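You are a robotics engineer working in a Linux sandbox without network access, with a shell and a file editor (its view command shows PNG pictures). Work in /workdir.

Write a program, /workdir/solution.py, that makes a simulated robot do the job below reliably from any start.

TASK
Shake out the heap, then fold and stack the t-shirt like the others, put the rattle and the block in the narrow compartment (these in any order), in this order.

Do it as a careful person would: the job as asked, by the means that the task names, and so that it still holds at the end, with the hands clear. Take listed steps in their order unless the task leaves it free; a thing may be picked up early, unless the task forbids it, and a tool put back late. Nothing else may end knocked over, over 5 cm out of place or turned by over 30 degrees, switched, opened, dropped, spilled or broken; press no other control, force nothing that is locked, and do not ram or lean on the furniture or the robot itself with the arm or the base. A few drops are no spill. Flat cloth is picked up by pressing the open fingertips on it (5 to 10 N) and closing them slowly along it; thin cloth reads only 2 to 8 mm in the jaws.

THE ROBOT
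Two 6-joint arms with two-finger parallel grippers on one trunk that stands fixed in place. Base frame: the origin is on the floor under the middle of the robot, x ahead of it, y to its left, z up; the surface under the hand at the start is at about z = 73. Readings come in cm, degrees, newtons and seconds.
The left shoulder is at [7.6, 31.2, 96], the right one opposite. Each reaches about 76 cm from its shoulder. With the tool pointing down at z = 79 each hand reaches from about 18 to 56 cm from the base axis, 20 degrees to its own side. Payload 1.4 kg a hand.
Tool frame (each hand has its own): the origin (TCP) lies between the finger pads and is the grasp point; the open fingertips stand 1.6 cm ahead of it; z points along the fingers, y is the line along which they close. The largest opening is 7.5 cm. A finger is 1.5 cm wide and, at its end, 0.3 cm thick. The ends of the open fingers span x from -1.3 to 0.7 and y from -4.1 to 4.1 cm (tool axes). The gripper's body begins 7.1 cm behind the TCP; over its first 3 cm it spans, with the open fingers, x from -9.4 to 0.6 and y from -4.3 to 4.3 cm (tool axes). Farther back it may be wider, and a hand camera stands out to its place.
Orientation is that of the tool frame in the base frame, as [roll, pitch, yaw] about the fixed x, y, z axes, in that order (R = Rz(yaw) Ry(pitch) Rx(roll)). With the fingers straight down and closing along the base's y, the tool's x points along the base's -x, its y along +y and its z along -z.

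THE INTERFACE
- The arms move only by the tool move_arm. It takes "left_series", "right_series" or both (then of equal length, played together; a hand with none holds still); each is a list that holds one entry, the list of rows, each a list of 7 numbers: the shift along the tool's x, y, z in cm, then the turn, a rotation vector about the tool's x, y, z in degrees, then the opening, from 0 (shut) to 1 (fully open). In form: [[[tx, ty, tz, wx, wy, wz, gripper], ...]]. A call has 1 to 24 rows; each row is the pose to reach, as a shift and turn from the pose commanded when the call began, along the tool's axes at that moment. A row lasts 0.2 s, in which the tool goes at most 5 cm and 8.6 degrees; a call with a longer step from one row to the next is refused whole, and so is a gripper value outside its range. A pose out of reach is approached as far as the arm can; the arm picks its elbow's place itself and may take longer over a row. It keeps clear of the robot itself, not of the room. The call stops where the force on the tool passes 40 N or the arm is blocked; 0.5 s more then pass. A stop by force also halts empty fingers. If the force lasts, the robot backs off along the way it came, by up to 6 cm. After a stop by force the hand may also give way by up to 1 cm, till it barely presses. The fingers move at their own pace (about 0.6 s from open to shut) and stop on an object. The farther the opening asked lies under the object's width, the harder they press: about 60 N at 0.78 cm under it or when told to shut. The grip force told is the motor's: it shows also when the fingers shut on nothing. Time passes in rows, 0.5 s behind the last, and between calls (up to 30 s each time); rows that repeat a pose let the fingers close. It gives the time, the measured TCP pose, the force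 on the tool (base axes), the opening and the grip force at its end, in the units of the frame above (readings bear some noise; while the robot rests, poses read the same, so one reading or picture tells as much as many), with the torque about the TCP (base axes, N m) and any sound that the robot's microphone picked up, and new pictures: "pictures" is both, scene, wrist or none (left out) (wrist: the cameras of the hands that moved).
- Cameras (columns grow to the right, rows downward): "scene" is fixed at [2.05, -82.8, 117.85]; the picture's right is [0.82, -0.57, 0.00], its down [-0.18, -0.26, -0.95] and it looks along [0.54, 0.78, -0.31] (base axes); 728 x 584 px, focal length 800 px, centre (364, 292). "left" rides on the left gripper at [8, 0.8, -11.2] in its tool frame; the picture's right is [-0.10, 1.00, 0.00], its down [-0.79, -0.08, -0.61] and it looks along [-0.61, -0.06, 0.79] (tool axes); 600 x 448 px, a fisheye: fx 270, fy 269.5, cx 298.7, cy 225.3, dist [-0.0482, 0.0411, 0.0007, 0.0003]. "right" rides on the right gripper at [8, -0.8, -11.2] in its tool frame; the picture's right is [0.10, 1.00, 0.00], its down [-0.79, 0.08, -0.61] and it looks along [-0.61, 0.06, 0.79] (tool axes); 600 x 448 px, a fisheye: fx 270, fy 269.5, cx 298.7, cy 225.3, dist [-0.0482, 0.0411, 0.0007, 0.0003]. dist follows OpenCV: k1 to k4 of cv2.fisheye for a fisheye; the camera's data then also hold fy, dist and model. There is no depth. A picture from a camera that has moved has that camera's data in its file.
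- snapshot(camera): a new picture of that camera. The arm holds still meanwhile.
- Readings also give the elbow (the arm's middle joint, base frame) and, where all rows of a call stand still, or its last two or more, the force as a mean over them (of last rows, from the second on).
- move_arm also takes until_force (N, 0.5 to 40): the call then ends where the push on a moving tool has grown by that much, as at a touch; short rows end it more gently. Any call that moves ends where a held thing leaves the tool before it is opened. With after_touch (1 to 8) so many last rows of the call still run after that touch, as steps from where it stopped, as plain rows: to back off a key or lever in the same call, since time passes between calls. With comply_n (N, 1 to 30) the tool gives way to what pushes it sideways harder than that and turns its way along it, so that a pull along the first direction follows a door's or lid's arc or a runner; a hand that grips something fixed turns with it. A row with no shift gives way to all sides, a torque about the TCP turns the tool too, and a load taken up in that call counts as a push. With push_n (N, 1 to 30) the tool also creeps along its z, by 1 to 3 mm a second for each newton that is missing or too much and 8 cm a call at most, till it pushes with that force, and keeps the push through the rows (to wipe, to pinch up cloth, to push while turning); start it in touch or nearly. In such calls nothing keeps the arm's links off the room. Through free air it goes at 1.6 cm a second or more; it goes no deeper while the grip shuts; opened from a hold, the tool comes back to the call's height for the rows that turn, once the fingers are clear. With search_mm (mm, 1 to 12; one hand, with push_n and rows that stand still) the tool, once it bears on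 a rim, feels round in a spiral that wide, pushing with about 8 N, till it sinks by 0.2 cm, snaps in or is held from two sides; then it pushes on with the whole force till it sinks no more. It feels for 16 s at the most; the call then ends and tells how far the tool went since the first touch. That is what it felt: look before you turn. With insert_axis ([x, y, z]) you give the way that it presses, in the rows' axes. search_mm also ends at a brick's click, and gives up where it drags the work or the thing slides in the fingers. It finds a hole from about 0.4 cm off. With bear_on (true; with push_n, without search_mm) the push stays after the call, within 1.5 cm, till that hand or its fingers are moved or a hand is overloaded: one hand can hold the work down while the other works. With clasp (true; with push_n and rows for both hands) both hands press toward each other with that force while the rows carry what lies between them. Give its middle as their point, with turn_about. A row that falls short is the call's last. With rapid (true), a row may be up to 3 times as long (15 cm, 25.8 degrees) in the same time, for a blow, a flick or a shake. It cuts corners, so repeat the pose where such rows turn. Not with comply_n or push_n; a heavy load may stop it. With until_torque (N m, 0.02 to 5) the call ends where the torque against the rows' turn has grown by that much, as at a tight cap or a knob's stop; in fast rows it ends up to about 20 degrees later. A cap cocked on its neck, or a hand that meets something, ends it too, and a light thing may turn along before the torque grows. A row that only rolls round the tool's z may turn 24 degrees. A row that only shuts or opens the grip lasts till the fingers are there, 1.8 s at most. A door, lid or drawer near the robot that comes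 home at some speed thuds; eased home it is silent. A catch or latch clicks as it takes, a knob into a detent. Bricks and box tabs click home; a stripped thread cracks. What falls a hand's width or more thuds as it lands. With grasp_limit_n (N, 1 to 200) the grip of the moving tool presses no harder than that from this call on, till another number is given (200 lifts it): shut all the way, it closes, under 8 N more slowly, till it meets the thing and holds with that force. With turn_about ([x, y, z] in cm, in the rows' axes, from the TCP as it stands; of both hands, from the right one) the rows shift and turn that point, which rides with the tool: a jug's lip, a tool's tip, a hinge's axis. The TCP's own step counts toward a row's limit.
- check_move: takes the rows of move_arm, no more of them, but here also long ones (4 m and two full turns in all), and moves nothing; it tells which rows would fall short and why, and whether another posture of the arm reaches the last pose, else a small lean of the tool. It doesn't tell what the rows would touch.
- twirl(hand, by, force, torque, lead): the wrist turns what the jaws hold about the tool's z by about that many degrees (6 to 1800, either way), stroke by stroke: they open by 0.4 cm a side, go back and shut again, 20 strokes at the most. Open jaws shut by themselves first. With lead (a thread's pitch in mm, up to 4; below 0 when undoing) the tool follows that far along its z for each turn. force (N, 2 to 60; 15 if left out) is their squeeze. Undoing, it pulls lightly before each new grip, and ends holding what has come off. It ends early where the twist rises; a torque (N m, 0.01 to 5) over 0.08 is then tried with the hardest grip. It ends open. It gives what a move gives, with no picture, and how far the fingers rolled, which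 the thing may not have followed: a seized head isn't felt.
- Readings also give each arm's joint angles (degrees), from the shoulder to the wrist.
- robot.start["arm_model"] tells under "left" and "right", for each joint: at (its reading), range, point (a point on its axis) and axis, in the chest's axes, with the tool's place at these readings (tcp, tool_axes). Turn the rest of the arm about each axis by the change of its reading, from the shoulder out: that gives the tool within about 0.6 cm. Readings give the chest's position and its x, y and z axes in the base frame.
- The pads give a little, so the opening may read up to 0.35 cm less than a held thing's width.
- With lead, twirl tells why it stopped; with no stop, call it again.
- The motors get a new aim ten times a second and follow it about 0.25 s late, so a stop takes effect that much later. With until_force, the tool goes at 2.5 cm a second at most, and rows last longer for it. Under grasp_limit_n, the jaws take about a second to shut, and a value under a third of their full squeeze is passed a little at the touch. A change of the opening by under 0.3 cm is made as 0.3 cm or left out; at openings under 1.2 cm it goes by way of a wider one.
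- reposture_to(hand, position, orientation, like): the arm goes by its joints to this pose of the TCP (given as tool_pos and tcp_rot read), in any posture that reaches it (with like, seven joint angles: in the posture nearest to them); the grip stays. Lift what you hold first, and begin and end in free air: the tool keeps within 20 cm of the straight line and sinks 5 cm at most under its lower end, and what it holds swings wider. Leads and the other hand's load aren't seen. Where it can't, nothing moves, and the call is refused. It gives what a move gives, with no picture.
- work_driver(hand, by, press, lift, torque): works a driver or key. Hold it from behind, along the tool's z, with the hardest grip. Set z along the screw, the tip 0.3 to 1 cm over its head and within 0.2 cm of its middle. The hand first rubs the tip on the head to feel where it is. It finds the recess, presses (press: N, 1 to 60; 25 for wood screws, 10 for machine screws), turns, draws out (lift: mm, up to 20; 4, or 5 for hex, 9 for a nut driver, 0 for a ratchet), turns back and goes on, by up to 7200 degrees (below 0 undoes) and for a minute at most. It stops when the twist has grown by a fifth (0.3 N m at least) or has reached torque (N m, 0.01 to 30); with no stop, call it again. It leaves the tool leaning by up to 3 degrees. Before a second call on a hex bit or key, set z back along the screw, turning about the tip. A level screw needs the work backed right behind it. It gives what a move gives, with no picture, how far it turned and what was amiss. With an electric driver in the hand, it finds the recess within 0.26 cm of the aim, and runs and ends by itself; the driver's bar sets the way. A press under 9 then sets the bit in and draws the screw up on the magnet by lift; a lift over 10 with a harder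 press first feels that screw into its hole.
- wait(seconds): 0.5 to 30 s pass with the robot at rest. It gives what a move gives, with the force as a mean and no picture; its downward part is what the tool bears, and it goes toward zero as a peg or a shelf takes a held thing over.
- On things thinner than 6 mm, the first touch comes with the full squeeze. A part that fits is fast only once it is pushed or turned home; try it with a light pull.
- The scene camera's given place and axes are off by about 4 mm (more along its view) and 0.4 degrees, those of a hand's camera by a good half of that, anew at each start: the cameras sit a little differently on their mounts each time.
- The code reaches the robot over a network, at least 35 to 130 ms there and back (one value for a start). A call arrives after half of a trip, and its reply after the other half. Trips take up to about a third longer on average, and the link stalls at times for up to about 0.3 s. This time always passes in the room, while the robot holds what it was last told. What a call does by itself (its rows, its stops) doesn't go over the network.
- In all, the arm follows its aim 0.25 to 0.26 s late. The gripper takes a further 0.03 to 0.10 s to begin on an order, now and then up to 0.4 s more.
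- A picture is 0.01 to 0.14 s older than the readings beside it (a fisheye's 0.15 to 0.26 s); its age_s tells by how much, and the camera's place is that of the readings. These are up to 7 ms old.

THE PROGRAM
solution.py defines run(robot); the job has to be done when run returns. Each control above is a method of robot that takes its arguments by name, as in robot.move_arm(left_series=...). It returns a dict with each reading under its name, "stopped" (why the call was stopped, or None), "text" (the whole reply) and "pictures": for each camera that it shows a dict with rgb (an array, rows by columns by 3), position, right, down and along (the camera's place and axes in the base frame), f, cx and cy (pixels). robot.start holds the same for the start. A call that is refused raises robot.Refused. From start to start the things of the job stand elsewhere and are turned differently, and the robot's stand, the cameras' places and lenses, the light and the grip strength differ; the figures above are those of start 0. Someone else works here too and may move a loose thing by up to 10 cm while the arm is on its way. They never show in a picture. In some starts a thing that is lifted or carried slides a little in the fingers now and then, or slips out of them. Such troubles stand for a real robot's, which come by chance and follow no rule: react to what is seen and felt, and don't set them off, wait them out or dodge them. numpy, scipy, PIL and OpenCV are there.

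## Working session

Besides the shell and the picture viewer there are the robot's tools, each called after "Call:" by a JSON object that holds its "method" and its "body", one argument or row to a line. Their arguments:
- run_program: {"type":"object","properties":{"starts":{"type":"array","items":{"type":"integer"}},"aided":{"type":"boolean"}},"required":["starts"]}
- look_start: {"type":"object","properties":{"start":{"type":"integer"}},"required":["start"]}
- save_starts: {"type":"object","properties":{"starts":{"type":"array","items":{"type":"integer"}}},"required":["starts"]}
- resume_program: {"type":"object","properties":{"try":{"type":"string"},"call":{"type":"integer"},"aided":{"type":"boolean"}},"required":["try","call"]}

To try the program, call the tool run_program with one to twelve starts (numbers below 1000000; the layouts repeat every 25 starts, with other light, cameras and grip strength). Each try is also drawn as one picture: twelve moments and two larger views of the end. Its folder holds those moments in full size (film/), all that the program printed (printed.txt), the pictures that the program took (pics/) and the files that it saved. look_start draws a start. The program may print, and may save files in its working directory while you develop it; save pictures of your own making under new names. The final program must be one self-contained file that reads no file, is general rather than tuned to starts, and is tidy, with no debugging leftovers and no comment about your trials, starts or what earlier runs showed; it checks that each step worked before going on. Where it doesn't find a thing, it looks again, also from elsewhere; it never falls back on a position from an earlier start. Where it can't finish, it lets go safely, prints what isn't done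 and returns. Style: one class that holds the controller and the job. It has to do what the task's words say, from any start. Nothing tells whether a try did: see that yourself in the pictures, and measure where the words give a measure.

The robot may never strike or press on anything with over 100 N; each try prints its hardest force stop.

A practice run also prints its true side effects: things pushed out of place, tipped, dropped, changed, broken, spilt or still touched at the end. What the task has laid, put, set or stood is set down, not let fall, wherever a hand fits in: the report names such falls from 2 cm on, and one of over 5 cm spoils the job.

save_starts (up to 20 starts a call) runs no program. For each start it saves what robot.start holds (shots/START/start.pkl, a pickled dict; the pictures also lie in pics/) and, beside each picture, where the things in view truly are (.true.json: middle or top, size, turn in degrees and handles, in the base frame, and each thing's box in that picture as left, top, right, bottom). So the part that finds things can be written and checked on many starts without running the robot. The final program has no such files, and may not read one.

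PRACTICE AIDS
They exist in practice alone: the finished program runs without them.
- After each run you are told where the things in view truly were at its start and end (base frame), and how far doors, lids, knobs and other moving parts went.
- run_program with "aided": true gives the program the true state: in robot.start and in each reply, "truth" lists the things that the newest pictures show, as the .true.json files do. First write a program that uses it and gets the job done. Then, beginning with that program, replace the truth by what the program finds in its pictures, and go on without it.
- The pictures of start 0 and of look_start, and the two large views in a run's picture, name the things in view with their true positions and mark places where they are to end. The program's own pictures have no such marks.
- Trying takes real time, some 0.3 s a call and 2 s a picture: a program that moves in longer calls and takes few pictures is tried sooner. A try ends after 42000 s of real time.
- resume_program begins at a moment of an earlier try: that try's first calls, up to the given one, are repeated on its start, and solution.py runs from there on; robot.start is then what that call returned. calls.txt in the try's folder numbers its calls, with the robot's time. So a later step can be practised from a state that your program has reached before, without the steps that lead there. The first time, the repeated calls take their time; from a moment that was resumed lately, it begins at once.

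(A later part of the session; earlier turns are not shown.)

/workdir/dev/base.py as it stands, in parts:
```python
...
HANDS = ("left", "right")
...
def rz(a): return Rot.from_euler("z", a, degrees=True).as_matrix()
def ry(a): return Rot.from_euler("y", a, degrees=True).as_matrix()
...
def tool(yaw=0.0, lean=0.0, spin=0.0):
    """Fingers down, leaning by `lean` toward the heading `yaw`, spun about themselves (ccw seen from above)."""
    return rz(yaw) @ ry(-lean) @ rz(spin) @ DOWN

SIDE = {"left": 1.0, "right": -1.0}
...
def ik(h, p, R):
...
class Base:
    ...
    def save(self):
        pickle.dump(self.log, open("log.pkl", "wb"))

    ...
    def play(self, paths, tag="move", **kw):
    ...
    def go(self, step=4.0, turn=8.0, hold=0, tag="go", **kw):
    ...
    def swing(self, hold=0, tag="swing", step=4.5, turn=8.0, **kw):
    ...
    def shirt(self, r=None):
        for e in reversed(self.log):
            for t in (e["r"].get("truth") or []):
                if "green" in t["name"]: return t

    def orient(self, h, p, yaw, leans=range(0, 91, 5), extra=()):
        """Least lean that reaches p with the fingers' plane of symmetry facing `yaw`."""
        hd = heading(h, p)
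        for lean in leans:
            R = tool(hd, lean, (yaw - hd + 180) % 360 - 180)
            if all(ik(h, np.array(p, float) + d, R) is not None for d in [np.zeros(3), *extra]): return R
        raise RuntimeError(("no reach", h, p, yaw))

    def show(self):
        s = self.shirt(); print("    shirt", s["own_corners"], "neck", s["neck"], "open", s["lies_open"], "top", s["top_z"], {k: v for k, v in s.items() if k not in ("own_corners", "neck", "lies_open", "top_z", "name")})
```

View /tmp/v.png

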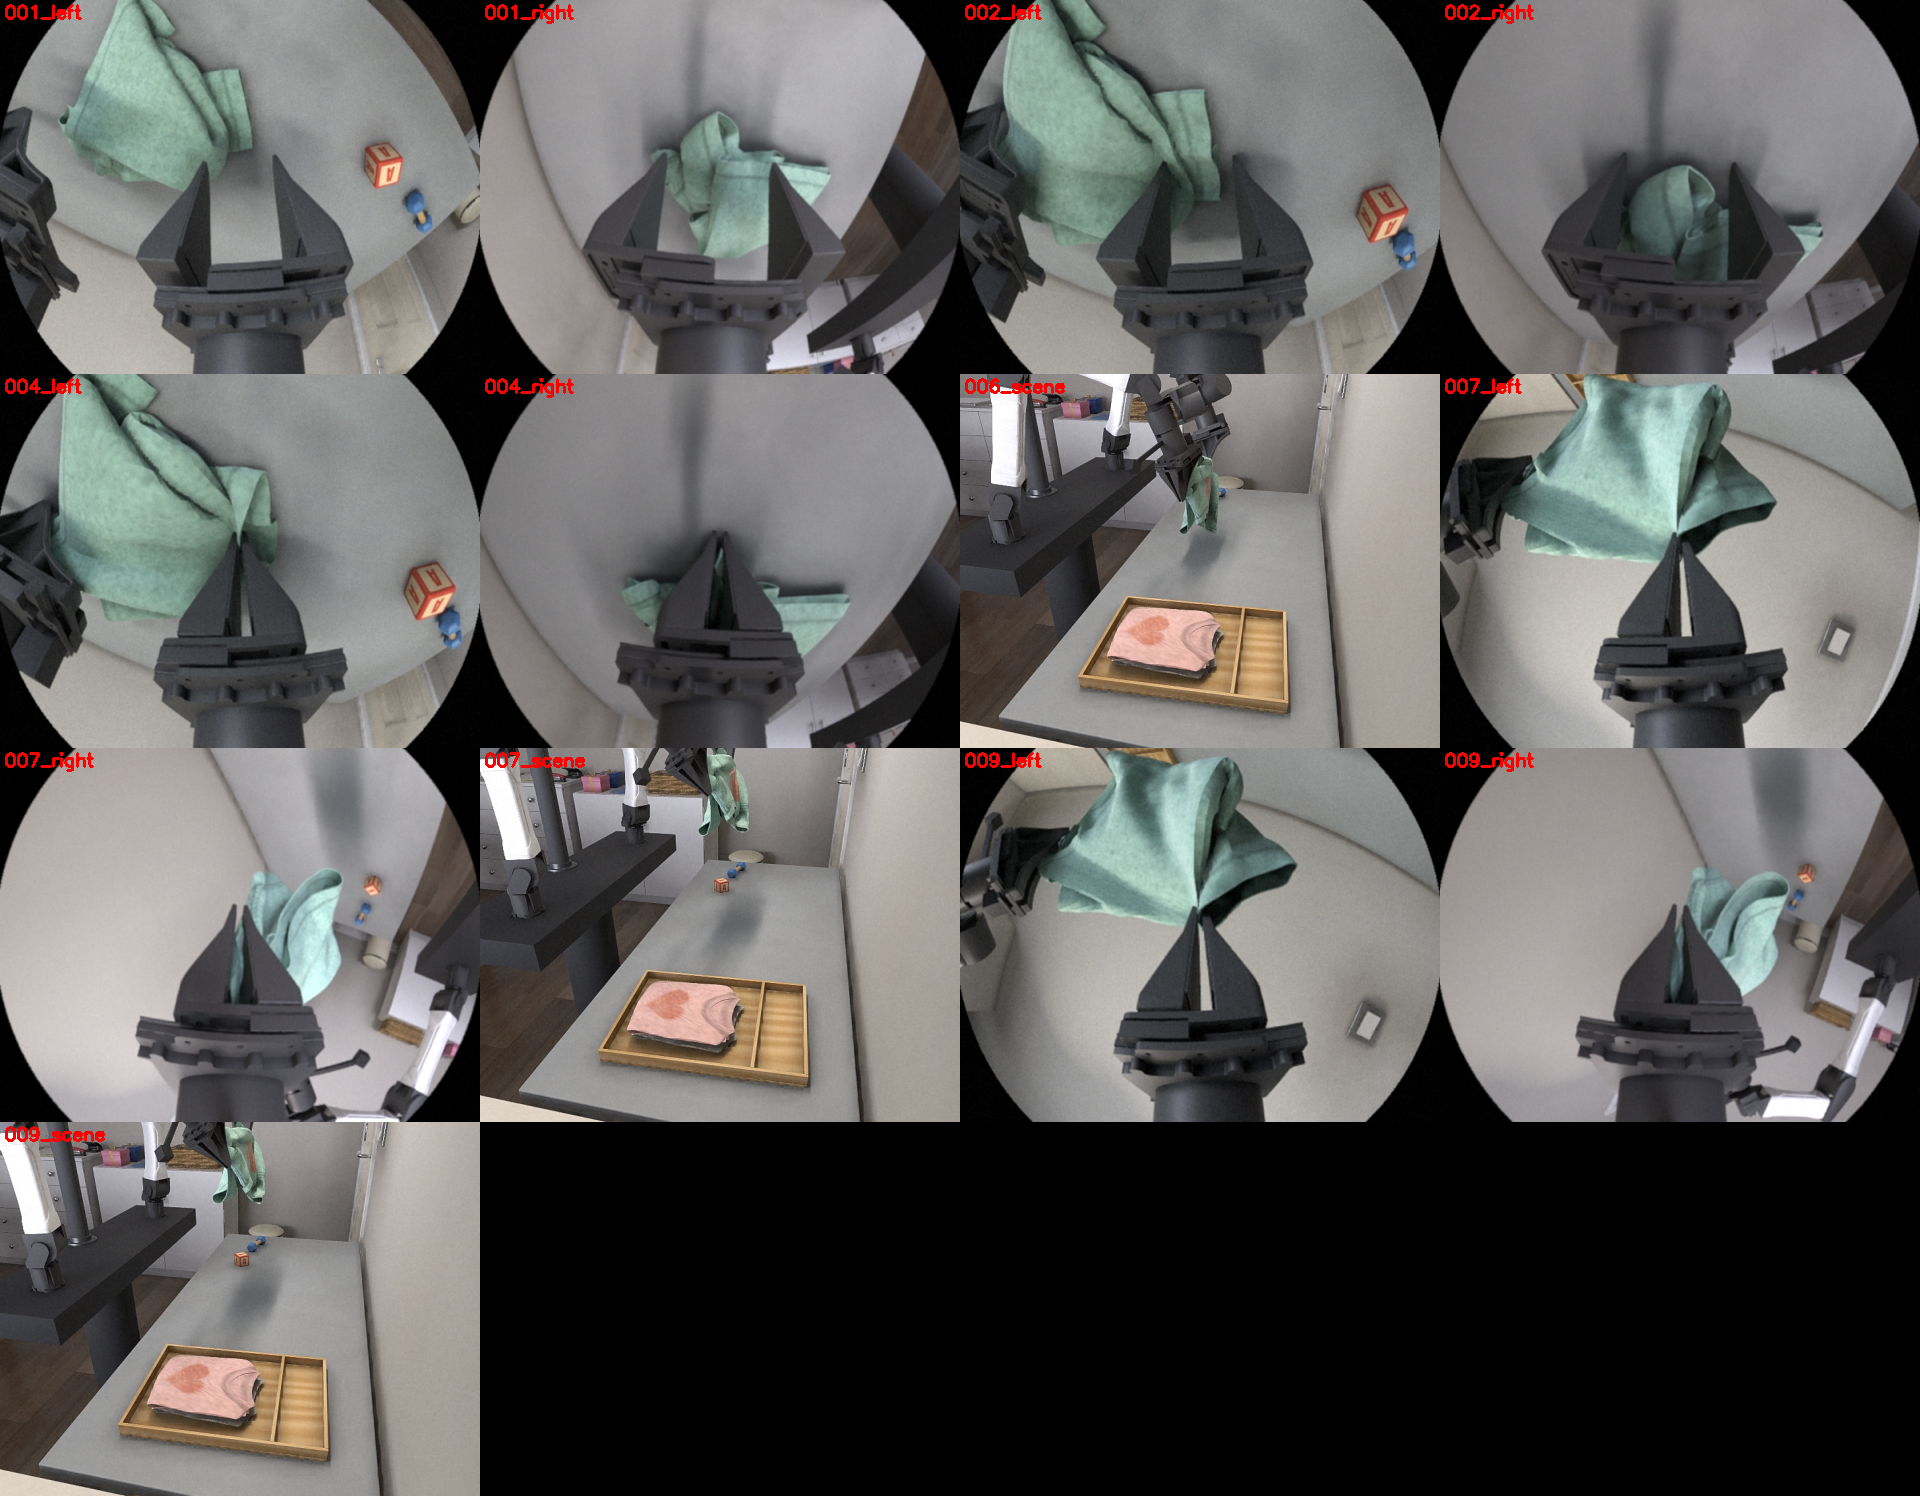

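```bash
cd /workdir/dev && cat >> base.py <<'EOF'

    def aim(self, h, eye, target, spin=0, g=1.0, pictures="wrist", **kw):
        """Put the hand camera near `eye` with `target` in the free half of its picture."""
        eye = np.array(eye, float)
        for dz in (0, -2, 2, -4, -6, -8, -10, -13, -16):
            e = eye + [0, 0, dz]; d = np.array(target) - e
            R = tool(np.degrees(np.arctan2(d[1], d[0])), np.degrees(np.arctan2(np.hypot(d[0], d[1]), -d[2])), spin) @ ry(10)
            p = e - R @ [8, 0, -11.2]
            if ik(h, p, R) is not None: break
        return self.swing(**{h: (p, R, g)}, hold=1, pictures=pictures, tag="look", **kw)

    def pinch(self, P, R, G, up=7, pictures=None, z=74.0):
        Z = np.array([0, 0, 1.0])
        # P: where the fingertips meet the table
        T = {h: np.array([P[h][0], P[h][1], z - 1.6]) - R[h] @ [-0.3, 0, 1.6] for h in P}
        self.swing(**{h: (T[h] + up * Z, R[h], G[h]) for h in P}, tag="above")
        self.go(**{h: (T[h], R[h], G[h]) for h in P}, step=2, pictures=pictures, tag="down")
        self.go(**{h: (None, None, 0) for h in P}, pictures=pictures, tag="shut")

    def shake(self, hands, d, n=3):
        d = np.array(d, float)
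        self.play({h: [(self.cmd[h][0] + d * k, self.cmd[h][1], 0) for k in [1, -1] * n + [0]] for h in hands}, rapid=True, tag="shake")
EOF
cat > e3.py <<'EOF'

def run(robot):
    b = Base(robot)
    try:
        s = b.shirt(); c = np.array(s["centre"]); nk = np.array(s["neck"]); c[2] = 0
        v = {47.1: 0, 47.9: 1, 48.4: 2, 48.0: 3, 39.7: 1, 39.4: 2, 41.3: 3, 35.7: 4}[c[0]]
        a = np.degrees(np.arctan2(*(nk - c)[1::-1])) + 23
        Z = np.array([0, 0, 1.0]); X = [8 * Z, -2 * Z]
        s3 = c + rz(a) @ [-7.2, 6.8, 75]; s2 = c + rz(a) @ [4.0, -9.3, 75]; h0 = c + rz(a) @ [-9.8, -3.5, 75]
        if v == 0:
            b.pinch(dict(left=s3, right=s2), dict(left=b.orient("left", s3, a + 40, extra=X), right=tool(a + 85, 30)), dict(left=.45, right=.6), pictures="wrist")
            def hold(x, z, w, lean):
                return {h: ([x, c[1] + SIDE[h] * w / 2, z], tool(-SIDE[h] * 20, lean, 45 if h == "right" else 30), 0) for h in HANDS}
            b.go(**hold(43, 95, 26, 20), step=4, pictures="scene"); b.show()
            b.go(**hold(45, 113, 32, 45), step=4, pictures="both"); b.show()
            b.shake(HANDS, [4, 0, 0])
            b.go(**hold(45, 113, 36, 45), step=1, hold=2, pictures="both"); b.show()
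            return
        if v == 1: b.pinch(dict(right=s2), dict(right=tool(a + 85, 30)), dict(right=.6), pictures="wrist")
        if v == 2: b.pinch(dict(right=s3), dict(right=b.orient("right", s3, a + 40, extra=X, leans=range(15, 50, 5))), dict(right=.45), pictures="wrist")
        if v == 3: b.pinch(dict(right=h0), dict(right=b.orient("right", h0, a + 75, extra=X, leans=range(10, 50, 5))), dict(right=.45), pictures="wrist")
        if v == 4:
            p = c + rz(a) @ [8.5, -3.2, 75]
            b.pinch(dict(right=p), dict(right=b.orient("right", p, a + 125, extra=X)), dict(right=.6), pictures="wrist")
        b.go(right=(b.cmd["right"][0] + 10 * Z, None, 0))
        b.swing(right=([44, -5, 124], tool(33, 65), 0), pictures="scene"); b.show()
        b.shake(["right"], [0, 4, 0])
        b.aim("left", [20, 22, 106], [44, -5, 99], spin=90, pictures="both"); b.show()
        b.aim("left", [36, 34, 100], [44, -5, 97], spin=90, pictures="wrist")
        b.aim("left", [22, 30, 118], [44, -3, 73], spin=0, pictures=None)
        b.go(right=([44, 8, 117], tool(45, 60), 0))
        b.go(right=([44, -24, 84], tool(20, 25, 60), 0), step=3, pictures="both")
        b.aim("left", [30, 14, 113], [44, -3, 73], spin=0, pictures="wrist"); b.show()
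    finally:
        b.save()
EOF
cat base.py e3.py > ../solution.py
for s in 22 12 17 5 2 11 7 14; do python3 dry.py $s 2>&1| grep -E "IK|Error" -A1; echo $s; done
```

```text
22
AssertionError: ('left', array([44.18483658, 23.62753755, 87.85492837]))
12
AssertionError: ('left', array([44.18483658, 23.62753755, 87.85492837]))
17
AssertionError: ('left', array([44.18483658, 23.62753755, 87.85492837]))
5
AssertionError: ('left', array([44.18483658, 23.62753755, 87.85492837]))
2
AssertionError: ('left', array([44.18483658, 23.62753755, 87.85492837]))
11
AssertionError: ('left', array([44.18483658, 23.62753755, 87.85492837]))
7
AssertionError: ('left', array([44.18483658, 23.62753755, 87.85492837]))
14
```

```bash
cd /workdir/dev && sed -i 's/\[36, 34, 100\], \[44, -5, 97\], spin=90/[28, 33, 112], [44, -5, 97], spin=0/' e3.py && cat base.py e3.py > ../solution.py
for s in 22 12 17 5 2 11 7 14; do python3 dry.py $s 2>&1| grep -E "IK|Error" -A1; echo $s; done
```

```text
22
12
17
5
2
11
7
14
```

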